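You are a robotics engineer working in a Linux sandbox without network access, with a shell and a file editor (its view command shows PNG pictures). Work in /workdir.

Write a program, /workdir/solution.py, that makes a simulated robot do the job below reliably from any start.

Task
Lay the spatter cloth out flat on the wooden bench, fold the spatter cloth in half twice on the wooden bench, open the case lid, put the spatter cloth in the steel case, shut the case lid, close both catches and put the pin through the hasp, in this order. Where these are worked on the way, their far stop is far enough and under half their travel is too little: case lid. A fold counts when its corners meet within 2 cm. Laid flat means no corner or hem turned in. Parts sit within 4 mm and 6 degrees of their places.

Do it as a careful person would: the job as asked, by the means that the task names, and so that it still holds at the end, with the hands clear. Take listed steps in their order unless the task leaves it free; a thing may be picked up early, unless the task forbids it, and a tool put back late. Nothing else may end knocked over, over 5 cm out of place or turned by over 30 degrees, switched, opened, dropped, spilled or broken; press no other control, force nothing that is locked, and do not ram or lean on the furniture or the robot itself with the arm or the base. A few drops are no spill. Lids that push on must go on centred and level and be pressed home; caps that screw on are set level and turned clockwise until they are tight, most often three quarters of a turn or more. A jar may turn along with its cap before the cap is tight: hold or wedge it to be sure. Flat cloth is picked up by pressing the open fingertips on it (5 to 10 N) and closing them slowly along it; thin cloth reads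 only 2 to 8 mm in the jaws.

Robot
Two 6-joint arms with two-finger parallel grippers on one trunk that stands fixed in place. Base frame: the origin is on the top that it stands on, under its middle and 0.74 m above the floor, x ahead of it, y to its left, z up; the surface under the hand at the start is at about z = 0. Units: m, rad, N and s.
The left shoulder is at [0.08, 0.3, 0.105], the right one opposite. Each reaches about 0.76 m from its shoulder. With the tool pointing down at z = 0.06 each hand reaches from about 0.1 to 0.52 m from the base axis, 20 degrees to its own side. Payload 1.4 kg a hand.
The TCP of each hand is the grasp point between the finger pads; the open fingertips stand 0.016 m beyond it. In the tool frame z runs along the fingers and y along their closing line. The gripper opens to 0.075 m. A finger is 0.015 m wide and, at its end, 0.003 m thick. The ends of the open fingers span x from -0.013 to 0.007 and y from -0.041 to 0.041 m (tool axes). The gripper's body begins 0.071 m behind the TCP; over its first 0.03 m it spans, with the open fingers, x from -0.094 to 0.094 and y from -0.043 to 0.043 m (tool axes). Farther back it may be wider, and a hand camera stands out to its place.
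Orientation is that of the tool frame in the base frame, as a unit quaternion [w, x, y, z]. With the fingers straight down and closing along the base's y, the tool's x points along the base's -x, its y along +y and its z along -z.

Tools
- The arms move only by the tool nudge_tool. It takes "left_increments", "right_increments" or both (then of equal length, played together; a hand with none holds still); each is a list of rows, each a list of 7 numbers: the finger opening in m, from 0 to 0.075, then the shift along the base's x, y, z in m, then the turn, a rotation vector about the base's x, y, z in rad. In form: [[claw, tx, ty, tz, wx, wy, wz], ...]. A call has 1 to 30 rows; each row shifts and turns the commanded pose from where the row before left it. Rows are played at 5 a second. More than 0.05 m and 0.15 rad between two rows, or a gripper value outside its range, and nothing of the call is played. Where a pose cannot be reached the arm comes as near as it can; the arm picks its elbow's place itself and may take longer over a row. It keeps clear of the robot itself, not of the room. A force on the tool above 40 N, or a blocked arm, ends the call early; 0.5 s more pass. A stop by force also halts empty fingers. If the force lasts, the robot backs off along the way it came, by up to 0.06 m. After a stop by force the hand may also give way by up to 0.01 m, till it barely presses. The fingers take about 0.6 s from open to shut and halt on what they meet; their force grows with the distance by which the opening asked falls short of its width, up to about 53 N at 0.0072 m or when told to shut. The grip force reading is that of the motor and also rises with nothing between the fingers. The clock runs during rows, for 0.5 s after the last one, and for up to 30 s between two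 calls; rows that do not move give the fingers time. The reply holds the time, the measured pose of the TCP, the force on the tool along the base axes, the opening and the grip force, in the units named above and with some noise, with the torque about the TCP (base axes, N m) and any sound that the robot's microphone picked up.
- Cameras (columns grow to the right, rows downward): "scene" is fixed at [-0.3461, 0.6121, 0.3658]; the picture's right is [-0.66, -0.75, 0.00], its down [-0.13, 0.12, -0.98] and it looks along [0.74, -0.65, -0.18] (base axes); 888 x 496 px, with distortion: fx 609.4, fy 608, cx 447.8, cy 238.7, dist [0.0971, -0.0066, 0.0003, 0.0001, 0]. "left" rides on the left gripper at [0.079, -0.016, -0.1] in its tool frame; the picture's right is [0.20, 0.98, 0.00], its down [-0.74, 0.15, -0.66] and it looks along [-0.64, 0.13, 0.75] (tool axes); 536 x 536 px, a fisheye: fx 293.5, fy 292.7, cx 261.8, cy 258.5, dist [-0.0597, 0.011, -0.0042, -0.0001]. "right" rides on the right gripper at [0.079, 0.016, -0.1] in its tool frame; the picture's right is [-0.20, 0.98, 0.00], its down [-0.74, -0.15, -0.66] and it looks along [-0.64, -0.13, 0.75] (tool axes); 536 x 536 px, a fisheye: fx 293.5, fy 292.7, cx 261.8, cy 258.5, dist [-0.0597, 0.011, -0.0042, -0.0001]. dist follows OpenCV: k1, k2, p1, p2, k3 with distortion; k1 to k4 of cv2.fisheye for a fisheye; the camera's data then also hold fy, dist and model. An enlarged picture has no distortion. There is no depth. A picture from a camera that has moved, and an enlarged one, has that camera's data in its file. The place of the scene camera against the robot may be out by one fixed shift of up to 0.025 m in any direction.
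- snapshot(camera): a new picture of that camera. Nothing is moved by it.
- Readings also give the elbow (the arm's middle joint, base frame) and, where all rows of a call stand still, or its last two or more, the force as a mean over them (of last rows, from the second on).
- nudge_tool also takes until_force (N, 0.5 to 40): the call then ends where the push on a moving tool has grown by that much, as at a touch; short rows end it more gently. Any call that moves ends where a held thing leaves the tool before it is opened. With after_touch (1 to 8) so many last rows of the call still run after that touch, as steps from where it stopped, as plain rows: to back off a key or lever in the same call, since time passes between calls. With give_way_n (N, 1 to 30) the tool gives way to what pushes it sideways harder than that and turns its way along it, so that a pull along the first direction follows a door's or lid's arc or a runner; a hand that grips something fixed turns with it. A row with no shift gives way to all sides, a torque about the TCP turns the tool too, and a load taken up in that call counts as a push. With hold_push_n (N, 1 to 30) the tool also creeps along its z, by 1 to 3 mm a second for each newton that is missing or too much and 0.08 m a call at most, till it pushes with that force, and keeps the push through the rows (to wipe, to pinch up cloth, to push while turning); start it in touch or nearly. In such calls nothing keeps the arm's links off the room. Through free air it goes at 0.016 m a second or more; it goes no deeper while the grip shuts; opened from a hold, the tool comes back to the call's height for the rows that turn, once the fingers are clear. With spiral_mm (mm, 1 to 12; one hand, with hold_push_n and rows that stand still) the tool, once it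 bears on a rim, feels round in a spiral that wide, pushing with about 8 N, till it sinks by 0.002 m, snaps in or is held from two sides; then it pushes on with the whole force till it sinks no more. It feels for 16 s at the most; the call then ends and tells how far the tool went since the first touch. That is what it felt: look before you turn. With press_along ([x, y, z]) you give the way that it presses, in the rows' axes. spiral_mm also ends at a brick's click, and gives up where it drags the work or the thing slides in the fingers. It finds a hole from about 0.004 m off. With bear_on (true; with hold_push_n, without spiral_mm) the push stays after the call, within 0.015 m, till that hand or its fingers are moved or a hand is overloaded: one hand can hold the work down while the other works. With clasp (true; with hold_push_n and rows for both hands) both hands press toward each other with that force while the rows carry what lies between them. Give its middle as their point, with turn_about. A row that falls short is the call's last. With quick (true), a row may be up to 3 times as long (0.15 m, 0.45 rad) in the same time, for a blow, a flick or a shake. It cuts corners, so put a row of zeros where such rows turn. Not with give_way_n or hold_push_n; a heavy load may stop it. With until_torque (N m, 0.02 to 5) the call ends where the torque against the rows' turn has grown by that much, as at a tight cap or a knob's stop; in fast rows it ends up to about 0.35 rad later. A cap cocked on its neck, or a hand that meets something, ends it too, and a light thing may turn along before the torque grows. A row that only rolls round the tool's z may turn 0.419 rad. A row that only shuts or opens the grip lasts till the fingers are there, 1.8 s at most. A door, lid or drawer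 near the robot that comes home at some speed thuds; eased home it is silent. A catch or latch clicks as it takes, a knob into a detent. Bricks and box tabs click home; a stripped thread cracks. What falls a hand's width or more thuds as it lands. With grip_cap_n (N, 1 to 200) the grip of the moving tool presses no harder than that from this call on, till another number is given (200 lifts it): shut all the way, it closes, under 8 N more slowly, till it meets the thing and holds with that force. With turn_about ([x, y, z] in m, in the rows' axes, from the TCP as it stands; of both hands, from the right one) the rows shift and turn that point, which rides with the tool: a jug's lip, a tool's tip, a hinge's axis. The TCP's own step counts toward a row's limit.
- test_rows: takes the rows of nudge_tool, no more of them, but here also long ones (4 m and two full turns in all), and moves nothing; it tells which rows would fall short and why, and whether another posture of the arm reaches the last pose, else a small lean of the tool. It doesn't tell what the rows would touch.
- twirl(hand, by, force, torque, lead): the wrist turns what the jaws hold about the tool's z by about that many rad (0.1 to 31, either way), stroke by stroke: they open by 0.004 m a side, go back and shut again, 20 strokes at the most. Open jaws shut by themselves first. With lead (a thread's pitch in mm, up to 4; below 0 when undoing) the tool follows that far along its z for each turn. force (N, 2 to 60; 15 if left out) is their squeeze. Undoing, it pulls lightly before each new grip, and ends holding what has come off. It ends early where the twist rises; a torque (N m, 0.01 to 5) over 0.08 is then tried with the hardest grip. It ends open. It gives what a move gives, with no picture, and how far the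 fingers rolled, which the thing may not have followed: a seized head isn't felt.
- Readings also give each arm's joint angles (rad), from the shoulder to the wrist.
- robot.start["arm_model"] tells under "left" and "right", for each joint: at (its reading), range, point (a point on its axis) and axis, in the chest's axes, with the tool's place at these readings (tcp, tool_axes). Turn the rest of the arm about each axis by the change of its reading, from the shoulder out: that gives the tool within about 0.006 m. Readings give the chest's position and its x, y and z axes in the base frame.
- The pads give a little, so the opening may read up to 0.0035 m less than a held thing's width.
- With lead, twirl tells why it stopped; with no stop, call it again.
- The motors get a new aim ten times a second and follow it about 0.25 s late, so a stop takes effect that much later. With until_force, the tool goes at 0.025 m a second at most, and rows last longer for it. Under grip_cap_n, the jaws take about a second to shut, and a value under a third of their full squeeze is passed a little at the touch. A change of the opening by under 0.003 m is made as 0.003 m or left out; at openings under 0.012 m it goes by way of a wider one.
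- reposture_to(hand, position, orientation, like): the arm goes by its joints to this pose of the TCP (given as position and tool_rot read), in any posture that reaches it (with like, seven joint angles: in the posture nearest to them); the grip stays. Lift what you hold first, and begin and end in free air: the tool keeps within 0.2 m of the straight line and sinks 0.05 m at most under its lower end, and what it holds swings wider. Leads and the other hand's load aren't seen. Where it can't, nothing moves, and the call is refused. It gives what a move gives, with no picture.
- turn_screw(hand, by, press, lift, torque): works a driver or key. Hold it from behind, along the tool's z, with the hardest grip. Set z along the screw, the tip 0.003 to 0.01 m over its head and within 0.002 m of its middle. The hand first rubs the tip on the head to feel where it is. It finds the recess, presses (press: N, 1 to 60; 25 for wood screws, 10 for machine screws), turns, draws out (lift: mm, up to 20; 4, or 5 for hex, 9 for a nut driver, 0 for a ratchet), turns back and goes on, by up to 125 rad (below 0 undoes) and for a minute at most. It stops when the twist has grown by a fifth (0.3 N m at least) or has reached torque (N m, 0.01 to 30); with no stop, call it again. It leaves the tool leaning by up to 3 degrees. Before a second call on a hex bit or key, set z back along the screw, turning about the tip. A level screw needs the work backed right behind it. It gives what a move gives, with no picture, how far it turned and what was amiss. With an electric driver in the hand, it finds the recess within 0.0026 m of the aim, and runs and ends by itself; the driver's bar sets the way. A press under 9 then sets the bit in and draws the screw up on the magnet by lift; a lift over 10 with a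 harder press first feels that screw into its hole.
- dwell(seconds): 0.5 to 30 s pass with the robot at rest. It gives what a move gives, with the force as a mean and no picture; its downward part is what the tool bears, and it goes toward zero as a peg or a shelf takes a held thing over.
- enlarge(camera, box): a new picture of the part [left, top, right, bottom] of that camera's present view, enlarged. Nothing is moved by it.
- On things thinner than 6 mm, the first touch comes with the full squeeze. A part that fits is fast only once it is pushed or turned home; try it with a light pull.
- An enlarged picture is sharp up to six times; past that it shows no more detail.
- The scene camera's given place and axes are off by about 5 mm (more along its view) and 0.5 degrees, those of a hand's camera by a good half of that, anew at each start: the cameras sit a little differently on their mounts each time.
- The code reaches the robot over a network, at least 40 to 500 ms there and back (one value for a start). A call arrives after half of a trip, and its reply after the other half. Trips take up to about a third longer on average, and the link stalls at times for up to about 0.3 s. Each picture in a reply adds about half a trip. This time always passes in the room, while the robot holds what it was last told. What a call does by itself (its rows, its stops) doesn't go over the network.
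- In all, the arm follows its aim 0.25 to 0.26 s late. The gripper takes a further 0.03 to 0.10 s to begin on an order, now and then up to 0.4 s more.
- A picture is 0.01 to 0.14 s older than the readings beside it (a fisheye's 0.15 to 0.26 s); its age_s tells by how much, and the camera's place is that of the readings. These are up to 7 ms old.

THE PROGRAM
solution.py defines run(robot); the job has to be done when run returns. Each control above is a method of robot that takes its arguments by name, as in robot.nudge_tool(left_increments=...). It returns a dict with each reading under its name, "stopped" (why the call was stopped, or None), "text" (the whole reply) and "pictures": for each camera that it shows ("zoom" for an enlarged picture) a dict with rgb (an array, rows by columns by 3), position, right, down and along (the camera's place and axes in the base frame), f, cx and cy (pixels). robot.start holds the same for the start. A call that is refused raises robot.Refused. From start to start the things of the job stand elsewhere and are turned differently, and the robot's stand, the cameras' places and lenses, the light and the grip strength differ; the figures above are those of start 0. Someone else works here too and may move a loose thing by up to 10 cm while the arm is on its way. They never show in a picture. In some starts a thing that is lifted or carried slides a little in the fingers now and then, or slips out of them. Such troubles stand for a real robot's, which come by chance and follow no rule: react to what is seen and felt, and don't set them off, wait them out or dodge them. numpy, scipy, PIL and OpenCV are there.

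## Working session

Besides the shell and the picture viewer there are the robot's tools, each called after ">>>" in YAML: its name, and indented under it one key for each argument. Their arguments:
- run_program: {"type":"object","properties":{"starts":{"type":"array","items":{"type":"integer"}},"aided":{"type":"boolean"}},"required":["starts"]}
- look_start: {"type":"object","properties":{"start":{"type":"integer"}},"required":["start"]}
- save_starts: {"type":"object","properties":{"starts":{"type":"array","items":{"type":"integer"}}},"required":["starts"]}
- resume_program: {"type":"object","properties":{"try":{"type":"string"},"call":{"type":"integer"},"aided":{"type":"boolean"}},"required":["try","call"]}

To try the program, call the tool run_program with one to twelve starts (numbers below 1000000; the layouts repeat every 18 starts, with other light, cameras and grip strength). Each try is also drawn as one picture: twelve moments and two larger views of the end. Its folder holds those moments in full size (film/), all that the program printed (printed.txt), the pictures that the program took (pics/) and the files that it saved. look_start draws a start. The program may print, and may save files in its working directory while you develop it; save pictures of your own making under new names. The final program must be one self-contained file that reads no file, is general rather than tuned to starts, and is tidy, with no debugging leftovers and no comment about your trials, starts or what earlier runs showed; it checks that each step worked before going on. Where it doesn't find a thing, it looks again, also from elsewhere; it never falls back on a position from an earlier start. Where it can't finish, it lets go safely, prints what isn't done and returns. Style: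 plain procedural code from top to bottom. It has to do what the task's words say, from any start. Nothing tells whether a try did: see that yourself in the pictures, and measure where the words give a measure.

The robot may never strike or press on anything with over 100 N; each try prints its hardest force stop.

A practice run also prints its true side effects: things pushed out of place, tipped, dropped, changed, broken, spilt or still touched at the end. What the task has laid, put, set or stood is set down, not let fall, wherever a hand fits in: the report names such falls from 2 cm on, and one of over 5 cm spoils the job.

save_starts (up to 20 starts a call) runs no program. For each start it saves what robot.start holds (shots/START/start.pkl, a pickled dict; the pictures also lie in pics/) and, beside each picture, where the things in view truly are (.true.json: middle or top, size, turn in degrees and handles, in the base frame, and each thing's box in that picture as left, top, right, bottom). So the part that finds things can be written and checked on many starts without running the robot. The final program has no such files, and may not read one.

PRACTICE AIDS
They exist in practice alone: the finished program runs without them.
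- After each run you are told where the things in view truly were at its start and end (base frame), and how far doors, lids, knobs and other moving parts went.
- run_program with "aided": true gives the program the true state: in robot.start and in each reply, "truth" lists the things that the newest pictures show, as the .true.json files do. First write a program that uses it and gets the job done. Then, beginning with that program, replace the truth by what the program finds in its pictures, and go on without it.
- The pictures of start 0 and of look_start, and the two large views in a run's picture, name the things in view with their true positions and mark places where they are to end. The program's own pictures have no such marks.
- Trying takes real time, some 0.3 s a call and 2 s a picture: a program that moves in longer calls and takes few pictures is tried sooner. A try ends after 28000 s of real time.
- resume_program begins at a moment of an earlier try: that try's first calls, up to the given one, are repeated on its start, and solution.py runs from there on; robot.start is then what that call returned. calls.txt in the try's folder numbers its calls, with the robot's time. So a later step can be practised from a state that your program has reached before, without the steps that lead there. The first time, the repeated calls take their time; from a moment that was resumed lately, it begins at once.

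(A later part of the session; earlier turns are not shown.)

View /workdir/runs/053_start239/film.png

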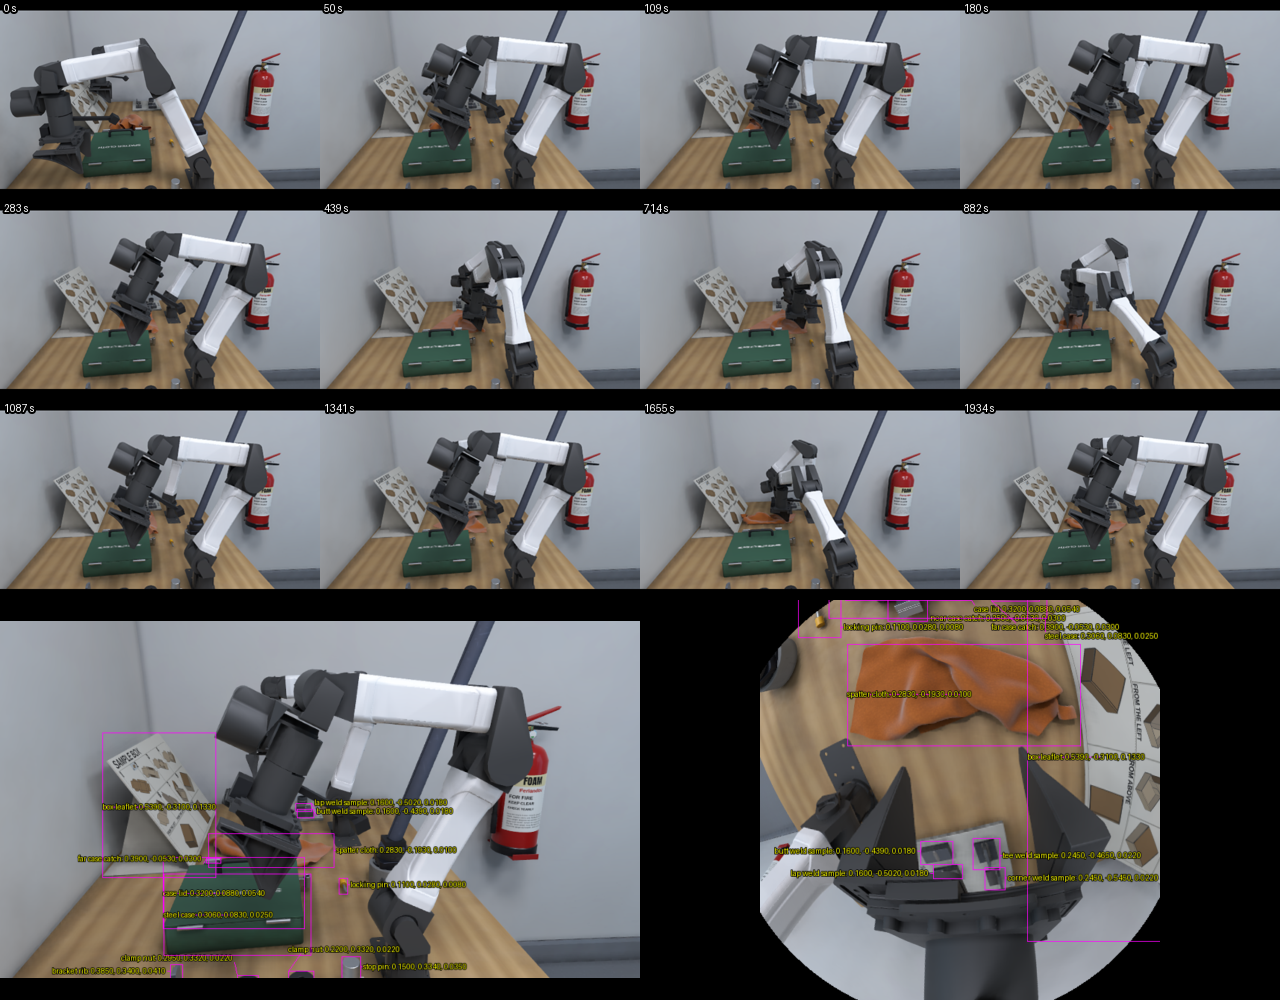

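```bash
cd /workdir; ls runs/053_start239/pics | grep -c png; ls runs/053_start239/pics | grep png | tr '\n' ' ' | cut -c1-1500; cat runs/053_start239/pics/$(ls runs/053_start239/pics | grep json | sed -n 30p); sed -n 50,110p runs/053_start239/calls.txt | tr '\n' ';'
```

```text
178
000_left.png 000_right.png 000_scene.png 008_left.png 011_left.png 014_left.png 016_left.png 018_left.png 021_left.png 024_left.png 026_left.png 028_left.png 031_left.png 033_left.png 037_right.png 040_right.png 042_right.png 044_right.png 047_right.png 049_right.png 052_right.png 054_right.png 056_right.png 059_right.png 063_left.png 064_zoom.png 068_right.png 070_right.png 073_right.png 086_right.png 088_right.png 1017_right.png 1019_right.png 1021_right.png 1059_right.png 1061_right.png 1063_right.png 1065_right.png 1101_right.png 1103_right.png 1105_right.png 1107_right.png 1119_right.png 1121_right.png 1123_right.png 1125_right.png 1128_right.png 1130_right.png 1132_right.png 1134_right.png 1170_right.png 1172_right.png 1174_right.png 1176_right.png 1187_right.png 1189_right.png 1191_right.png 1193_right.png 1197_right.png 1199_right.png 1201_right.png 1203_right.png 1236_right.png 1238_right.png 1240_right.png 1242_right.png 1245_right.png 1247_right.png 1249_right.png 127_right.png 129_right.png 131_right.png 134_right.png 168_right.png 170_right.png 172_right.png 174_right.png 209_right.png 211_right.png 214_right.png 216_right.png 219_left.png 220_right.png 251_right.png 254_right.png 256_right.png 258_right.png 292_right.png 294_right.png 296_right.png 298_right.png 331_right.png 333_right.png 336_right.png 338_right.png 371_right.png 374_right.png 376_right.png 378_right.png 398_right.png 400_right.png 402_right.png 404_right.png 408_left.png 409_right.png 435_righ
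{"position": [0.2581, -0.2791, 0.3007], "right": [-0.6573, -0.7299, -0.1877], "down": [-0.7303, 0.5556, 0.3974], "along": [-0.1858, 0.3983, -0.8983], "f": 293.5, "cx": 261.8, "cy": 258.5, "fy": 292.7, "dist": [-0.0597, 0.011, -0.0042, -0.0001], "model": "fisheye", "age_s": 0.215}50 83.6 s nudge_tool;51 83.7 s snapshot;52 83.8 s enlarge;53 86.2 s nudge_tool;54 89.8 s nudge_tool;55 89.9 s snapshot;56 91.3 s nudge_tool;57 91.3 s snapshot;58 95.8 s nudge_tool;59 95.8 s snapshot;60 99.9 s nudge_tool;61 101.3 s nudge_tool;62 102.1 s nudge_tool;63 103.0 s nudge_tool;64 104.6 s nudge_tool;65 108.8 s nudge_tool;66 110.0 s nudge_tool;67 111.0 s nudge_tool;68 114.6 s nudge_tool;69 114.7 s snapshot;70 120.0 s nudge_tool;71 120.0 s snapshot;72 124.6 s nudge_tool;73 125.8 s nudge_tool;74 126.6 s nudge_tool;75 127.5 s nudge_tool;76 129.1 s nudge_tool;77 129.9 s nudge_tool;78 130.7 s nudge_tool;79 131.6 s nudge_tool;80 132.5 s nudge_tool;81 133.3 s nudge_tool;82 134.3 s nudge_tool;83 135.8 s nudge_tool;84 140.5 s nudge_tool;85 141.6 s nudge_tool;86 142.4 s nudge_tool;87 143.2 s nudge_tool;88 144.0 s nudge_tool;89 144.9 s nudge_tool;90 146.5 s nudge_tool;91 147.3 s nudge_tool;92 148.1 s nudge_tool;93 148.8 s nudge_tool;94 149.6 s nudge_tool;95 150.6 s nudge_tool;96 151.4 s nudge_tool;97 152.3 s nudge_tool;98 153.9 s nudge_tool;99 156.7 s nudge_tool;100 158.1 s nudge_tool;101 159.2 s nudge_tool;102 164.3 s nudge_tool;103 168.4 s nudge_tool;104 168.5 s snapshot;105 172.8 s nudge_tool;106 172.9 s snapshot;107 174.7 s nudge_tool;108 174.8 s snapshot;109 179.5 s nudge_tool;110 179.6 s snapshot;
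```

```bash
cd /workdir; wc -l src/*.py solution.py; cat src/f_flat.py
```

```text
   175 src/a_geom.py
   119 src/b_calib.py
   399 src/c_move.py
   186 src/d_hold.py
    85 src/dev.py
   234 src/e_see.py
   339 src/f_flat.py
   348 src/g_fold.py
   125 src/h_case.py
   315 src/i_pin.py
    92 src/x17.py
    37 src/x18.py
    37 src/x19.py
    30 src/x20.py
    38 src/x21.py
    85 src/x22.py
    33 src/x23.py
    32 src/x24.py
    15 src/x25.py
    17 src/x26.py
    20 src/x27.py
    13 src/x28.py
     8 src/x29.py
    24 src/z_main.py
  2199 solution.py
  5005 total


# ---------------------------------------------------------------- sliding the cloth on the bench

LANE = -0.33  # the middle line of the free bench, in the bench's frame


def out_from_robot(x):
    """The case frame's x for a place so far ahead of the robot."""
    return x - S.bench[0]


def away():
    return level(S.bench[2])


def plan_stroke(hand, run_up, start, end, shun=(0, 0, 0), other=False):
    """How the shut fingertips best slide from start to end, the hand leaning away from the direction `shun`.

    They come down so far ahead of the start as `run_up` says, and go back to it just above the bench."""
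    share, landing = np.array([0, 0, 0, 0.33, 0.67, 1, 1]), start + run_up * unit(end - start)
    points = np.r_[[landing + HOVER * UP, landing], start + share[2:-1, None] * (end - start), [end + HOVER * UP]]
    best = np.zeros(5)
    for spread in (1, 0.4, 0.15):
        scatter = S.random.normal(size=(150, 5)) * [0.5, 0.3, 0.35, 0.2, 1.2]
        tries = best + np.linspace(0, spread, 150)[:, None] ** 0.5 * scatter
        lean, swing = (tries[:, [k]] + tries[:, [k + 1]] * (share - 0.5) for k in (0, 2))
        R = hand_axes(heading(points - arm_base(hand)), lean) @ turn(0, swing) @ turn(2, tries[:, 4:])
        q = joints_at(hand, points, R)
        cost = 2 + 2 * R[..., 2, 2] - 0.7 * R[..., 2] @ shun + 0.25 * (R[..., 0] @ unit(end - start)) ** 2
        cost = cost.mean(1) + strain(hand, q, 0, other=other).max(1) + 0.01 * tries[:, 4] ** 2
        best, path = tries[np.argmin(cost)], q[np.argmin(cost)]
    return SimpleNamespace(hand=hand, cost=cost.min(), whole=path, path=path[2:-1], landing=landing, start=start, end=end)


def set_on(stroke, push):
    """Press the shut fingertips on the start of a stroke."""
    hand, bench = stroke.hand, 0
    travel(hand, stroke.whole[0], grip=0)
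    if size(stroke.landing - stroke.start) > 0:
        bear_down({hand: stroke.landing}, 3)
        bench = min(tip_pose(hand)[0][2], 0.007)
        ease([hand], bench + 0.012, 0.002)
    bear_down({hand: stroke.start + bench * UP}, push)


def slide(strokes, push):
    """Run the strokes, and go on by what the soft arms have stayed behind."""
    pressing = dict(hold_push_n=push, press_along=[0, 0, -1])
    if not follow({s.hand: through(s.path, 6) for s in strokes}, 0.012, **pressing):
        lags = {s.hand: (s.end - tip_pose(s.hand)[0]) * [1, 1, 0] for s in strokes}
        steps = {hand: unit(lag) * np.clip(size(lag) - 0.01, 0, 0.04) / 4 for hand, lag in lags.items()}
        play({hand: [[0, *step, 0, 0, 0]] * 4 for hand, step in steps.items()}, **pressing)


def lift_off(hands):
    shift(hands, 0.09 * UP, 0.04)


def drag(moves, run_up=0.0):
    """Press the cloth and slide it, with both hands at once if they can. moves: for each hand, start and end."""
    strokes, other = {}, False
    for hand in ("left", "right", "left") if len(moves) > 1 else moves:
        strokes[hand] = plan_stroke(hand, run_up, *moves[hand], other=other)
        other = strokes[hand].whole
    turns = [list(strokes.values())]
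    if max(stroke.cost for stroke in turns[0]) > 3:
        turns = [[min((plan_stroke(hand, run_up, *move) for hand in SIDE), key=lambda stroke: stroke.cost)]
                 for move in moves.values()]
    for strokes in turns:
        note("drag", *(x for s in strokes for x in (s.hand, s.cost, in_bench(s.start), in_bench(s.end))))  # dev
        if max(stroke.cost for stroke in strokes) <= 3:
            if len(strokes) == 1:
                park(OTHER[strokes[0].hand])
            for stroke in strokes[::-1]:
                set_on(stroke, 6)
            slide(strokes, 6)
            lift_off([stroke.hand for stroke in strokes])


def turn_cloth(middle, to, angle, push=5):
    """Press the open fingertips on the middle of the cloth, and turn it as they slide it to another place."""
    share = np.linspace(0, 1, 25)
    points = middle + share[:, None] * (to - middle)
    R = hand_axes(heading(middle - arm_base("right")) + np.linspace(-0.8, 0.8, 9)[:, None] + (share - 0.5) * angle)
    paths = joints_at("right", points, R)
    costs = strain("right", paths, OPEN).max(1) + 0.01 * abs(paths[..., 5]).max(1)
    note("turn", angle, costs.min())  # dev
    if not costs.min() < 3:
        return drag({"right": (middle, to)})
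    hover("right", middle + 0.02 * UP, R[np.argmin(costs), 0], OPEN)
    bear_down({"right": middle + 0.003 * UP}, push)
    follow({"right": paths[np.argmin(costs)]}, 0.012, hold_push_n=push, press_along=[0, 0, -1])
    lift_off(["right"])


def near_edge(hand):
    """The bench frame's x from which on a hand can pinch a corner at its side of the lane."""
    for x in out_from_robot(np.arange(0.15, 0.26, 0.01)):
        point = grip_place(hand, at_bench(x, LANE + SIDE[hand] * CLOTH / 2), S.bench[2])
        if stance(hand, point, S.bench[2], BITE + GAP, other=False)[1] < 0.15:
            break
    return x


def push_back(corners):
    """Slide corners that lie too near the robot away from it. True if there were any."""
    short = {hand: S.near[hand] - in_bench(corner)[0] for hand, corner in corners.items()}
    if max(short.values()) < 0.01:
        return False
    starts = {hand: corner * [1, 1, 0] + 0.062 * away() + 0.03 * SIDE[hand] * np.cross(away(), UP)
              for hand, corner in corners.items() if short[hand] > -0.01}
    drag({hand: (start, start + (max(short.values()) + 0.012) * away()) for hand, start in starts.items()})
    return True


# ---------------------------------------------------------------- taking a hem and laying it down

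INSET = 0.028  # from a corner to the grip, along the hem, if the hands have room; a nearer pinch curls the corner
BITE, GAP = 0.038, 0.012  # from the hem to the finger on the cloth, and to the finger on the bench
HANG = 0.273  # how far the cloth hangs below the fingertips


def grip_place(hand, corner, way, inset=INSET):
    """Where a hand pinches a corner, closing along the heading `way` into the cloth."""
    return corner * [1, 1, 0] + (BITE - GAP) / 2 * level(way) + inset * level(way - SIDE[hand] * np.pi / 2)


def is_bare(view, point):
    spots = square(point, 0.01)[None]
    return sample(view, wooden(view) * unhidden(view), spots).mean() > 0.7


def take_corners(ends, tilt):
    """Pinch two corners, each across its own hem as far as the arms allow. True if both are held."""
    square_on = heading(into_cloth({hand: end["point"] for hand, end in ends.items()}))
    S.inset = np.clip((size(ends["left"]["point"] - ends["right"]["point"]) - 0.205) / 2, 0.018, INSET)
    for share in (1, 0.6, 0.3, 0):
        ways = {hand: square_on + share * wrap(heading(end["inward"]) + SIDE[hand] * np.pi / 4 - square_on)
                for hand, end in ends.items()}
        points = {hand: grip_place(hand, end["point"], ways[hand], S.inset) for hand, end in ends.items()}
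        axes, cost = stances(points, ways, BITE + GAP, dict.fromkeys(SIDE, tilt))
        if cost < 2:
            break
    note("take", cost, share, wrap(ways["left"] - square_on), wrap(ways["right"] - square_on))  # dev
    if cost > 4:
        return False
    for hand in ("right", "left"):
        hover(hand, points[hand], axes[hand], BITE + GAP)
    for hand, end in ends.items():
        view = look(hand)
        seen = corner_near(view, end["point"], end["inward"])
        if seen is not None:
            points[hand] = grip_place(hand, seen[0], ways[hand], S.inset)
        elif is_bare(view, end["point"] + 0.03 * end["inward"]):
            return False
    if not pinch(points):
        let_go(SIDE)
        return False
    for hand in SIDE:
        turn_held([hand], S.bench[2] - ways[hand])
    return True


def hang(x):
    """Lift the held hem over the lane and draw it taut. Returns the places at x on the bench for the hands."""
    span = min(size(between_hands()) - 0.01, CLOTH - 2 * S.inset - 0.017)
    places = abreast(max(x, out_from_robot(0.31)), LANE, HANG + 0.03, span)
    carry({hand: [(tip_pose(hand)[0] + place) / 2 + 0.04 * UP, place] for hand, place in places.items()}, step=0.025)
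    if all(map(holds, SIDE)):
        span = stretch(CLOTH - 2 * S.inset) - 0.004
    scene()  # dev
    return abreast(x, LANE, 0, span)


def draw(places, way, path, within=0.002, **options):
    """Take the hands through steps (ahead, height) from their places on the bench, and settle them at the last."""
    routes = {hand: [place + ahead * way + z * UP for ahead, z in path] for hand, place in places.items()}
    carry(routes, **options)
    settle({hand: route[-1] for hand, route in routes.items()}, within)


def lay_sheet():
    """Hang the cloth by its held hem and lay it down toward the robot."""
    reach = out_from_robot(0.45 + 0.2 * max(S.bench[1] - 0.095, 0))
    places = hang(min(LEAFLET_X - 0.015, S.near["right"] + CLOTH, reach))
    draw(places, -away(), [(-0.02, HANG + 0.01)], 0.006)
    draw(places, -away(), [(-0.01, HANG - 0.016), (0.03, HANG - 0.04), (0.13, HANG - 0.11), (0.21, 0.072), (HANG, RELEASE)])
    let_go(SIDE)


def lay_lower_half():
    """Hang the cloth by its held hem and lay its lower half down away from the robot. Returns the start's places."""
    places = hang(min(out_from_robot(0.27), LEAFLET_X - 0.19))
    draw(places, away(), [(-0.018, HANG + 0.014)], 0.004, step=0.012)
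    path = [(0.016, HANG - 0.014), (0.055, 0.235), (0.125, 0.18), (0.205, 0.092), (0.16, 0.082)]
    draw(places, away(), path, 0.006)
    return places


def swap_hems():
    """Lay the held cloth down so that its other hem lies nearest."""
    draw(lay_lower_half(), away(), [(0.125, 0.058), (0.112, RELEASE)], 0.006)
    let_go(SIDE)


# ---------------------------------------------------------------- laying the cloth flat

PATIENCE = 1500  # by this time on the clock the cloth is given up


def near_ends(corners, mask):
    """The cloth's near left and near right corner; where none is seen, the rim's outermost point there."""
    rim, options = rim_of(mask), {}
    for hand, side in SIDE.items():
        inward = level(S.bench[2] - side * np.pi / 4)
        outermost = dict(point=rim[np.argmin(rim @ inward)], inward=inward, doubt=4.5, rough=1, seen=False)
        ends = [outermost] + [dict(corner, seen=True) for corner in corners if corner["inward"] @ inward > 0.35]
        options[hand] = [dict(end, cost=end["doubt"] + (end["point"] - outermost["point"]) @ inward / 0.03
                              - 2 * end["inward"] @ inward) for end in ends]
    pairs = [(left, right) for left in options["left"] for right in options["right"]]
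    return dict(zip(SIDE, min(pairs, key=lambda pair: pair[0]["cost"] + pair[1]["cost"] + 9 * (
        pair[0]["inward"] @ pair[1]["inward"] < -0.7) + 20 * (size(pair[0]["point"] - pair[1]["point"]) < 0.09))))


def hems_between(corners, mask):
    """How doubtful it is that a whole hem lies straight between two corners, and these; the surest first."""
    hems, rim = [], rim_of(mask)
    for pair in itertools.permutations(corners, 2):
        ends = {hand: corner["point"] for hand, corner in zip(SIDE, pair)}
        way = into_cloth(ends)
        askew = [wrap(heading(corner["inward"]) - heading(way) + side * np.pi / 4) for corner, side in zip(pair, (1, -1))]
        short, bulge = CLOTH - size(ends["right"] - ends["left"]), -((rim - ends["left"]) @ way).min()
        hems.append((pair[0]["doubt"] + pair[1]["doubt"] + abs(np.array(askew)).sum() / 0.3
                     + max(short / 0.03, -short / 0.008) + bulge / 0.015, ends))
    return sorted(hems, key=lambda hem: hem[0])


def best_hem(corners, mask, just_laid, hangs):
    """By how much the cloth must turn for the hem that is best to take to face the robot; None if none is seen.

    The more `hangs` have been in vain since the last turn, the sooner it is a side hem."""
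    options = []
    for doubt, ends in hems_between(corners, mask):
        angle = wrap(S.bench[2] - heading(into_cloth(ends)))
        note("hem", doubt, angle, *map(truth_of, ends.values())) if doubt < 18 else 0  # dev
        if doubt < 14:
            effort = min(2.5, 6.5 - 2 * hangs) * abs(np.sin(angle)) + (0.5 if just_laid else -1.5) * np.cos(angle)
            options.append((doubt + effort, angle))
    return min(options)[1] if options else None


def pull_out(ends):
    """Draw the two near corners toward the robot and apart."""
    moves = {}
    for hand, end in ends.items():
        start = end["point"] * [1, 1, 0] + (0.014 if end["seen"] and end["rough"] > 0.05 else 0.021) * end["inward"]
        x = in_bench(start)[0]
        x = min(x, np.clip(x - 0.035, S.near[hand] + 0.015, S.near["right"] + 0.035))
        moves[hand] = start, at_bench(x, LANE + SIDE[hand] * 0.131), end["inward"]
    drag(moves, 0.03)


def is_flat(mask):
    """True if an outline is that of the whole cloth, out to each corner."""
    corners = outer_corners(mask)
    sides, diagonals = size(corners - np.roll(corners, 1, 0)), size(corners[:2] - corners[2:])
    note("flat?", spread_of(mask), sides, diagonals)  # dev
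    return spread_of(mask) > 0.955 and sides.min() > 0.925 * CLOTH and diagonals.min() > 0.945 * np.sqrt(2) * CLOTH


def lane_middle():
    return at_bench(out_from_robot(0.315), LANE)


def turn_heap(views, mask):
    """Turn the heap so that a corner of it points to the near left or the near right. Returns a new survey."""
    corners = sure_corners(views)
    aim = S.bench[2] + np.pi / 4 - (heading(corners[0]["inward"]) if corners else 0)
    to_turn = 1.7 + wrap(aim - 1.7, np.pi / 2)
    for _ in range(3):
        if to_turn < 0.55:
            break
        turn_cloth(middle_of(mask), lane_middle(), min(1.15 * to_turn, 2.3))
        before, (views, mask) = mask, survey(lane_middle())
        to_turn -= turn_between(before, mask)
        state("turned"); note("to_turn", to_turn)  # dev
    return views, mask


def take_near_corners(views, mask):
    """Draw out the two corners that lie nearest and pinch them. Returns if both are held, and if they lay clean."""
    pulls, missed, tilts = 0, False, [0, 0, 0.05, -0.03, 0.05]
    while tilts and not is_flat(mask):
        ends = near_ends(sure_corners(views), mask)
        span = size(ends["left"]["point"] - ends["right"]["point"])
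        note("ends", span, *(x for e in ends.values() for x in (truth_of(e["point"]), e["doubt"], e["rough"])))  # dev
        clean = span > 0.27 and max(end["rough"] for end in ends.values()) < 0.07
        unsure = span < 0.25 or not all(end["seen"] for end in ends.values())
        if missed or not clean and pulls < 1 + (spread_of(mask) < 0.8) * (int(span < 0.285) + unsure):
            pull_out(ends)
            pulls, missed = pulls + 1, False
        else:
            tilt = tilts.pop(0)
            if len(tilts) < 2 or not push_back({hand: end["point"] for hand, end in ends.items()}):
                missed = not take_corners(ends, tilt)
                if not missed:
                    return True, clean
        views, mask = survey(middle_of(mask))
        state("near")  # dev
    return False, False


def lay_flat():
    """Hang the cloth by two corners and lay it down, till it lies flat. Returns its outline."""
    lays, hangs, turns = 0, 0, 0
    for attempt in itertools.count():
        if S.reply["clock"] > PATIENCE:
            raise Failed("the cloth does not lie flat")
        views, mask = survey(lane_middle())
        state("flat")  # dev
        if is_flat(mask):
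            return mask
        turned_in = lays > 0 and spread_of(mask) < 0.9 and fill_of(mask) > 0.93
        angle = best_hem(sure_corners(views), mask, lays > 0, hangs) if attempt and not turned_in else None
        if angle is None and spread_of(mask) < 0.42 and not attempt % 4:
            views, mask = turn_heap(views, mask)
        elif angle is not None and 0.55 < abs(angle) < 2.5 and turns < 3:
            turn_cloth(middle_of(mask), lane_middle(), np.clip(2 * angle, -2.3, 2.3))
            lays, hangs, turns = 0, 0, turns + 1
            continue
        turns, swap = 0, lays > 0 if angle is None else abs(angle) >= 2.5
        with another_try():
            held, clean = take_near_corners(views, mask)
            swap = lays > 1 or turned_in or swap and not clean
            note("SWAP" if swap else "LAY", held, clean)  # dev
            if held:
                swap_hems() if swap else lay_sheet()
                lays, hangs = 0 if swap else lays + 1, hangs + 1
```

```bash
cd /workdir; cat src/c_move.py; cat src/z_main.py
```

```text
# ---------------------------------------------------------------- keeping clear

# The case's frame has x along the hinge and y from the catches to the hinge. The bench's frame is the case's as it
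# is first found. In it, these bound the free bench:
LEAFLET_X, TRAY_X, TRAY_Y, FIXTURE_Y, WALL_X, WALL_Y = 0.12, -0.025, -0.507, 0.2, 0.3, -0.71
PILE = 0.09  # what lies loose on the bench is no higher


def from_frame(frame, x, y, z):
    return np.stack(np.broadcast_arrays(x, y, z), -1) @ turn(2, frame[2]).T + [frame[0], frame[1], 0]


def to_frame(frame, points):
    return (np.asarray(points, float) - [frame[0], frame[1], 0]) @ turn(2, frame[2])


def at_case(x, y, z=0.0):
    return from_frame(S.case, x, y, z)


def at_bench(x, y, z=0.0):
    return from_frame(S.bench, x, y, z)


def in_bench(points):
    return to_frame(S.bench, points)


def body(hand, q, grip, errors=None):
    """Centres and radii of spheres that cover the arm. The fingers come first and the upper arm last."""
    errors = S.errors[hand] if errors is None else errors
    half = grip / 2
    finger = ((0.002, 0.002, 0.012, 0.004), (-0.002, 0.003, 0, 0.008), (-0.008, 0.004, -0.015, 0.012),
              (-0.012, 0.007, -0.035, 0.016), (-0.006, 0.012, -0.058, 0.015), (-0.04, 0.008, -0.052, 0.02),
              (-0.08, 0.012, -0.06, 0.014))
    gripper = [[x, side * (half + y), z, r] for x, y, z, r in finger for side in (1, -1)]
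    gripper += [[x, y, -0.083, 0.017] for x in (-0.078, -0.044, -0.012) for y in (-0.03, 0.03)]
    gripper += [[-0.07, 0, -0.105, 0.03], [-0.044, 0, -0.115, 0.034], [-0.044, 0, -0.15, 0.034],
                [0.03, -0.008 * SIDE[hand], -0.11, 0.01], [0.085, -0.016 * SIDE[hand], -0.104, 0.02]]
    parts = ([[0, 0, z, 0.038] for z in (0, 0.07, 0.14, 0.2)],
             [[0, 0, 0, 0.05]] + [[-0.06, 0, z, 0.035] for z in (0.05, 0.11, 0.17)],
             [[-0.07, 0, 0, 0.044], [-0.03, 0, -0.04, 0.035], [0, 0, -0.074, 0.045]], gripper)
    centres = [origin[..., None, :] + np.array(part)[:, :3] @ np.swapaxes(R, -1, -2)
               for (origin, R), part in zip(links(hand, q + errors[:6]), parts)]
    radii = np.concatenate([np.array(part)[:, 3] for part in parts[::-1]])
    return np.concatenate(centres[::-1], -2) + errors[6:9], radii


def box_distance(points, low, high):
    gap = np.maximum(np.array(low) - points, points - np.array(high))
    return size(np.maximum(gap, 0)) + np.minimum(gap.max(-1), 0)


def own_clearance(hand, q, grip, other):
    """How far the arm keeps from the robot itself, beyond the room that the robot insists on."""
    centres, radii = body(hand, q, grip, np.zeros(9))
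    own = size(centres[..., :-4, None, :] - centres[..., None, -4:-1, :]).min(-1) - radii[-1] - 0.012
    own[..., -4:] = 1
    centres, radii = centres[..., :-4, :], radii[:-4]
    gaps = [own, size(centres[..., :2]) - np.where(centres[..., 2] < 0.12, 0.062, 0.04)]
    gaps += [box_distance(centres, [0.025, y - 0.1, -1], [0.095, y + 0.1, 0.07]) - 0.017 for y in (-0.3, 0.3)]
    if other is not False:
        other = joints(OTHER[hand]) if other is True else other
        theirs, their_radii = body(OTHER[hand], other, S.grip[OTHER[hand]], np.zeros(9))
        squares = (centres ** 2).sum(-1)[..., None] + (theirs ** 2).sum(-1)[..., None, :]
        apart = np.sqrt(abs(squares - 2 * centres @ np.swapaxes(theirs, -1, -2)))
        gaps.append((apart - their_radii).min(-1) - 0.015)
    return (np.min(gaps, 0) - radii).min(-1)


def case_boxes():
    """The ring, the catches, and the shut case with its handle or the walls and lid of the open one."""
    boxes = [([-0.14, -0.087], [-0.106, -0.063, 0.056]), ([-0.088, -0.14], [0.088, -0.106, 0.06])]
    boxes += [([x - 0.018, -0.168], [x + 0.018, -0.106, 0.042]) for x in (-0.07, 0.07)]
    if not S.lid_open:
        return boxes + [([-0.112, -0.115], [0.112, 0.12, 0.056]), ([-0.052, -0.072], [0.052, -0.058, 0.088])]
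    boxes += [([x - 0.003, -0.115], [x + 0.003, 0.115, 0.05]) for x in (-0.109, 0.109)]
    boxes += [([-0.112, y], [0.112, 0.19, z]) for y, z in ((0.106, 0.09), (0.115, 0.16), (0.13, 0.29))]
    return boxes + [([-0.112, -0.115], [0.112, -0.106, 0.05])]


def clearance(hand, q, grip=OPEN, floor=0.0, case=True, other=True):
    """The arm's least distance from the room. The bench counts as `floor` high, and not for the fingers at 0."""
    centres, radii = body(hand, q, grip)
    local, radii = in_bench(centres[..., :-4, :]), radii[:-4]
    bench = local[..., 2] - floor
    if floor == 0:
        bench[..., :8] = 1
    boxes = [([-1, -2], [TRAY_X, TRAY_Y, 0.012]), ([-1, -2], [TRAY_X, TRAY_Y - 0.02, 0.045]),
             ([-1, FIXTURE_Y], [1, 2, 0.075])]
    gaps = [bench, 0.866 * (LEAFLET_X - local[..., 0]) + 0.5 * local[..., 2], WALL_X - local[..., 0], local[..., 1] - WALL_Y]
    gaps += [box_distance(local, [*low, -1], high) for low, high in boxes]
    if case:
        local = to_frame(S.case, centres[..., :-4, :])
        gaps += [box_distance(local, [*low, -1], high) for low, high in case_boxes()]
    return np.nan_to_num(np.minimum((np.min(gaps, 0) - radii).min(-1), own_clearance(hand, q, grip, other)), nan=-1.0)


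# ---------------------------------------------------------------- moving

def joints(hand):
    return read_joints(S.reply, hand)


def tip_pose(hand):
    p, R = true_tool(hand, joints(hand), S.errors[hand])
    return p + R @ TIP, R


def joints_at(hand, tip, R):
    return readings_for(hand, tip - R @ TIP, R)


def width(hand):
    return S.reply[hand + "_grip_width"]


def angle_between(A, B):
    return np.arccos(np.clip(((A * B).sum((-1, -2)) - 1) / 2, -1, 1))


def hand_axes(yaw, lean=0.0):
    """Fingers down and closing across the heading `yaw`, their tips leaning forward along it."""
    return turn(2, yaw) @ turn(1, -np.asarray(lean)) @ DOWN


def play(rows, **options):
    """Send rows to the hands. Returns why they were stopped, if they were."""
    for first in range(0, max(map(len, rows.values())), 30):
        part = {hand: np.array(r[first:first + 30], float) for hand, r in rows.items()}
        S.reply = S.robot.nudge_tool(**{hand + "_increments": r.tolist() for hand, r in part.items()}, **options)
        S.grip.update({hand: r[-1, 0] for hand, r in part.items()})
        if S.reply["stopped"]:
            return S.reply["stopped"]
    return None


def follow(paths, step=0.035, grip=None, **options):
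    """Run the hands together along finely spaced paths of joint readings, at most `step` a row."""
    poses = {hand: forward(hand, path) for hand, path in paths.items()}
    if any(np.isnan(p).any() for p, _ in poses.values()):
        raise Failed("a place is out of reach")
    effort = np.max([np.maximum(size(np.diff(p, axis=0)) / step, angle_between(R[1:], R[:-1]) / 0.135)
                     for p, R in poses.values()], 0)
    effort = np.r_[0, np.cumsum(effort + 1e-6)]
    marks = np.linspace(0, effort[-1], int(effort[-1]) + 2)
    rows = {}
    for hand, path in paths.items():
        p, R = forward(hand, np.stack([np.interp(marks, effort, joint) for joint in np.transpose(path)], -1))
        turns = Rotation.from_matrix(R[1:] @ R[:-1].transpose(0, 2, 1)).as_rotvec()
        rows[hand] = np.c_[np.full(len(turns), S.grip[hand] if grip is None else grip), np.diff(p, axis=0), turns]
    return play(rows, **options)


def through(waypoints, pieces=12):
    """A finely spaced path through joint waypoints."""
    return np.concatenate([np.linspace(a, b, pieces, axis=-2) for a, b in zip(waypoints, waypoints[1:])], -2)


def line(hand, tip, R=None):
    """The joint path on which the fingertips go straight to a place."""
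    start, R0 = tip_pose(hand)
    share = np.linspace(0, 1, 25)[:, None]
    turning = np.zeros(3) if R is None else Rotation.from_matrix(R @ R0.T).as_rotvec()
    return joints_at(hand, start + share * (tip - start), spin(share * turning) @ R0)


def go(hand, tip, R=None, **options):
    return follow({hand: line(hand, tip, R)}, **options)


def shift(hands, by, step=0.03, **options):
    """Move the hands by a vector without turning them."""
    count = int(size(np.array(by, float)) / step) + 1
    return play({hand: [[S.grip[hand], *np.divide(by, count), 0, 0, 0]] * count for hand in hands}, **options)


def settle(aims, within=0.0012):
    """Take out what the soft joints leave between the fingertips and their aims."""
    for gain in (1, 0.8, 0.6, 0.5):
        misses = {hand: aim - tip_pose(hand)[0] for hand, aim in aims.items()}
        rows = {hand: [[S.grip[hand], *miss * min(gain, 0.03 / size(miss)), 0, 0, 0]]
                for hand, miss in misses.items() if size(miss) > within}
        if not rows or play(rows):
            return


def fingers(hands, openings, **options):
    return play({hand: [[opening, 0, 0, 0, 0, 0, 0] for opening in openings] for hand in hands}, **options)


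def back_off(hand):
    """Draw the arm back over its own base, the way that leaves it the most room."""
    start = joints(hand)
    goals = np.r_[start[0], -0.7, 1.95, 1.3, start[4:]] + 0.2 * S.random.normal(size=(300, 6))
    paths = through([start + 0 * goals, goals])
    room = np.minimum(clearance(hand, paths[:, 1:], width(hand)), 0.3 * joint_room(paths[:, 1:]))
    follow({hand: paths[np.argmax(room.min(1) + 0.3 * room.mean(1) + 0.5 * room[:, -1])]})


def route_to(hand, goal, floor):
    """A joint path to the readings `goal`, by one turning point, round what is in the way."""
    start, spread = joints(hand), np.linspace(0, 0.7, 240)[:, None] * [1, 1, 1, 1, 0.5, 0.3]
    vias = np.clip((start + goal) / 2 + spread * S.random.normal(size=spread.shape), JOINT_LOW + 0.06, JOINT_HIGH - 0.06)
    paths = through([start + 0 * vias, vias, goal + 0 * vias], 9)
    tight = np.maximum(0.03 - clearance(hand, paths, floor=floor), 0) + 0.3 * np.maximum(0.05 - joint_room(paths), 0)
    legs = np.stack([size(vias - start), size(vias - goal)], -1)
    via = vias[np.argmin(legs.sum(1) + ((1000 * tight ** 2 + 10 * tight) * np.maximum(legs, 1).repeat(9, 1)).sum(1))]
    return through([start, via, goal], 20)


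def travel(hand, goal, grip=None, floor=PILE):
    """Take the arm through free air to the joint readings `goal`. Where the robot is in its way, it backs off first."""
    for attempt in range(3):
        path = route_to(hand, goal, floor)
        room = own_clearance(hand, path, width(hand), True)
        if attempt or room.min() < min(room[-1], 0) - 0.015:
            note("BACK", hand, attempt, room.min(), room[0], room[-1])  # dev
            back_off(hand)
            path = route_to(hand, goal, floor)
        if follow({hand: path}, step=0.045, grip=grip):
            raise Failed(f"the {hand} arm met something on its way")
        if size(forward(hand, joints(hand))[0] - forward(hand, goal)[0]) < 0.03:
            return
        note("SHORT", hand, joints(hand), goal, own_clearance(hand, joints(hand), width(hand), True))  # dev
    raise Failed(f"the {hand} arm was kept from its place")


def park(hand):
    """Fold the arm back over its own base, turned aside as far as it must be to keep off the open lid."""
    q = np.array([[post * SIDE[hand], -0.5, 1.95, 1.2, 0, 0] for post in (0.1, 0.4, 0.7, 1.0, 1.3)])
    travel(hand, q[np.argmax(np.minimum(clearance(hand, q, other=False), 0.03))], grip=OPEN)


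# ---------------------------------------------------------------- looking

def arms_in_sight(hand, q):
    """The spheres that can hide something from this hand's camera: its own arm above the wrist, and the other arm."""
    (own, own_radii), (theirs, their_radii) = body(hand, q, OPEN), body(OTHER[hand], joints(OTHER[hand]), OPEN)
    fixed = np.r_[theirs, [arm_base(h) - 0.05 * UP for h in SIDE]]
    fixed = np.broadcast_to(fixed, own.shape[:-2] + fixed.shape)
    return np.concatenate([own[..., -8:, :], fixed], -2), np.r_[own_radii[-8:], their_radii, 0.05, 0.05] + 0.008


def white_balance(picture):
    """The colour gains that make the gripper's body, at the foot of its camera's picture, a neutral grey."""
    grey = picture["rgb"][455:530, 225:305].mean((0, 1))
    return grey[1] / grey


def look(hand, box=None):
    """A picture from a hand's camera, in true colours and with the camera's true place."""
    if box is None:
        view = S.robot.snapshot(camera=hand)["pictures"][hand]
    else:
        view = S.robot.enlarge(camera=hand, box=[int(b) for b in box])["pictures"]["zoom"]
    view = dict(view, hand=hand, q=joints(hand), grip=width(hand), arms=arms_in_sight(hand, joints(hand)))
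    view["eye"], view["axes"] = true_camera(hand, view["q"], S.errors[hand])
    view["rgb"] = np.clip(view["rgb"] * S.balance[hand] + 0.5, 0, 255).astype(np.uint8)
    keep_view(view)  # dev
    return view


def look_from(hand, q):
    """A picture from these joint readings, or from as near to them as the arm gets."""
    with contextlib.suppress(Failed):
        travel(hand, q, grip=OPEN)
    return look(hand)


def viewpoints(hand, target, near, far, count=6000, slants=(0, 1)):
    """Reachable joint readings from which the camera sees the target above the fingers."""
    slant, bearing, roll, distance = S.random.uniform([slants[0], 0, 0, near], [slants[1], 7, 7, far], (count, 4)).T
    camera = turn(2, bearing) @ turn(1, np.pi - slant) @ turn(2, roll)
    eye = target - camera[..., 2] * distance[:, None]
    eye0, axes0 = true_camera(hand, joints(hand), S.errors[hand])
    p0, R0 = true_tool(hand, joints(hand), S.errors[hand])
    R = camera @ turn(0, -0.48) @ axes0.T @ R0
    q = readings_for(hand, eye + R @ (R0.T @ (p0 - eye0)), R)
    good = joint_room(q) > 0.1
    good[good] = clearance(hand, q[good], floor=PILE) > 0.025
    if good.any():
        return q[good]
    if target[0] > 0.3:
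        raise Failed("there is no view of a place")
    return viewpoints(hand, target + [0.05, 0, 0], near, far, count, slants)


def behind_arms(eye, directions, centres, radii):
    centres = centres - eye[..., None, :]
    grazing = np.sqrt(np.maximum((centres ** 2).sum(-1) - radii ** 2, 0))
    return (directions @ np.swapaxes(centres, -1, -2) > grazing[..., None, :]).any(-1)


def shows(hand, q, spots):
    """Which spots the camera has in clear sight at joint readings q, and the way from it to each."""
    eye, axes = true_camera(hand, q, S.errors[hand])
    lens = S.robot.start["pictures"][hand]
    ways = spots - eye[..., None, :]
    u, v = np.moveaxis(to_pixels(lens, ways @ axes) - [lens["cx"], lens["cy"]], -1, 0)
    clear = (np.hypot(u, v) < 245) & (v < 0.6 * np.maximum(0, abs(u) - 100) - 55)
    return clear & ~behind_arms(eye, unit(ways), *arms_in_sight(hand, q)), ways


def look_over(hand, spots, views=(), distance=0.35, from_side=False):
    """Take the picture that adds most to what the views so far show of these spots."""
    spots = np.reshape(spots, (-1, 3))
    q = viewpoints(hand, spots.mean(0), 0.6 * distance, 1.5 * distance, 8000, (1.2, 1.7) if from_side else (0, 1))
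    clear, ways = shows(hand, q, spots)
    worth = clear * abs(from_side - unit(ways)[..., 2] ** 2) * np.minimum(distance / size(ways), 1)
    for view in views:
        seen, old_ways = shows(view["hand"], view["q"], spots)
        worth *= np.where(seen, 0.4 * np.minimum(size(unit(ways) - unit(old_ways)) / 0.45, 1), 1)
    return look_from(hand, q[np.argmax(worth.sum(1) / (1 + 0.04 * size(q - joints(hand))))])


def square(middle, side, count=5):
    """A level grid of spots about a point."""
    steps = np.linspace(-side / 2, side / 2, count)
    return middle + np.array([[x, y, 0] for x in steps for y in steps])


def rough_case(view):
    """The place (x, y, yaw) of the shut case, if this view shows most of it."""
    mask = case_mask(view)
    if mask is None:
        return None
    points = on_plane(view, outline(mask), CASE_TOP)[:, :2]
    middle, sides, angle = cv2.minAreaRect(points.astype(np.float32) * 1000)
    if min(sides) < 150 or max(sides) > 330:
        return None
    yaws = np.radians(angle) + np.arange(4) * np.pi / 2
    lid = np.stack(np.meshgrid(np.linspace(-0.05, 0.05, 20), np.linspace(-0.09, -0.04, 20), [0.075]), -1)[:, :, 0]
    dark = view["rgb"][..., 1] < 0.6 * np.median(view["rgb"][mask][:, 1])
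    handle = [sample(view, dark, lid @ turn(2, yaw).T + np.r_[middle, 0] / 1000).mean() + np.cos(yaw) for yaw in yaws]
    return np.r_[np.array(middle) / 1000, (yaws[np.argmax(handle)] + np.pi) % (2 * np.pi) - np.pi]


def find_case():
    """Find the case, and from views all round it what the readings of each arm are out by."""
    rest = {hand: joints(hand) for hand in SIDE}
    for hand in SIDE:
        shift([hand], [-0.08, 0, 0.02])
        park(hand)
    for hand, y in (("left", 0.1), ("right", -0.1), ("left", 0.3), ("right", -0.3)):
        case = rough_case(look_over(hand, square([0.35, y, 0], 0.3)))
        if case is not None:
            break
        park(hand)
    else:
        raise Failed("the case was not found")
    S.case, S.bench, views = case, case, []
    for _ in range(2):
        for hand in ("left", "right"):
            park(OTHER[hand])
            q = viewpoints(hand, at_case(0, 0, CASE_TOP), 0.2, 0.45, 12000)
            chosen = [q[0]]
            while len(chosen) < 10:
                chosen.append(q[np.argmax(size((q[:, None] - chosen) * [2, 1.5, 1.5, 1.5, 1, 0.7]).min(1))])
            while chosen:
                views.append(look_from(hand, chosen.pop(np.argmin(size(chosen - joints(hand))))))
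        S.case, S.errors, left_over = fit_errors(views, S.case, rest)
        note("case", S.case, "left over", np.percentile(left_over, [50, 80, 100]) * 293, len(left_over))  # dev
        if np.percentile(left_over, 80) < 0.008:
            S.bench = S.case
            return
    raise Failed("the views of the case do not agree")


def locate_case(hand):
    """Look where the case now stands. True if its outline is that of the shut case."""
    park(OTHER[hand])
    views, rim = [], at_case(*np.meshgrid(*[np.linspace(-CASE_HALF, CASE_HALF, 3)] * 2), CASE_TOP / 2)
    for count in range(1, 5):
        views.append(look_over(hand, rim, views, 0.3))
        lines = [(view["eye"], case_outline(view) @ view["axes"].T) for view in views]
        if count == 1 or sum(len(line) for _, line in lines) < 120:
            continue
        case = S.case
        for scale in (0.04, 0.01, 0.003):
            fit = least_squares(outline_misses, case, x_scale=[0.02, 0.02, 0.05], loss="cauchy", f_scale=scale, args=(lines,))
            case = fit.x
        note("locate", case - S.case, np.percentile(abs(fit.fun), [50, 70, 90]), len(fit.fun), D.truth["steel case"]["centre"], D.truth["steel case"]["yaw"])  # dev
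        if np.percentile(abs(fit.fun), 70) < 0.008:
            S.case = case
            return True
    return False


def begin(robot):
    S.robot, S.reply = robot, robot.start
    S.grip = {hand: OPEN for hand in SIDE}
    S.errors = {hand: 0 * ERROR_SPREAD for hand in SIDE}
    S.balance = {hand: white_balance(robot.start["pictures"][hand]) for hand in SIDE}
    S.random = np.random.default_rng(0)
    S.case = S.bench = np.array([0.32, 0.2, 0.0])  # till the case is found, the walls count as being near
    S.lid_open, S.held, S.touched, S.pin = False, {}, {}, None


# ---------------------------------------------------------------- the job

def get_ready():
    find_case()
    S.near = {hand: near_edge(hand) for hand in SIDE}
    clear_lane()


def run(robot):
    begin(robot)
    steps = [(get_ready, "find the things"), (fold_twice, "lay the cloth flat and fold it twice"),
             (open_lid, "open the lid"), (stow, "put the cloth in the case"), (shut_lid, "shut the lid"),
             (close_catches, "close the catches"), (pin_the_hasp, "put the pin through the hasp")]
    try:
        while steps:
            steps[0][0]()
            report(f"Done: {steps.pop(0)[1]}.")
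        for hand in SIDE:
            park(hand)
    except Exception as why:
        report(f"Stopped: {why}. Not done: {', '.join(name for _, name in steps) or 'nothing'}.")
        put_down()
```

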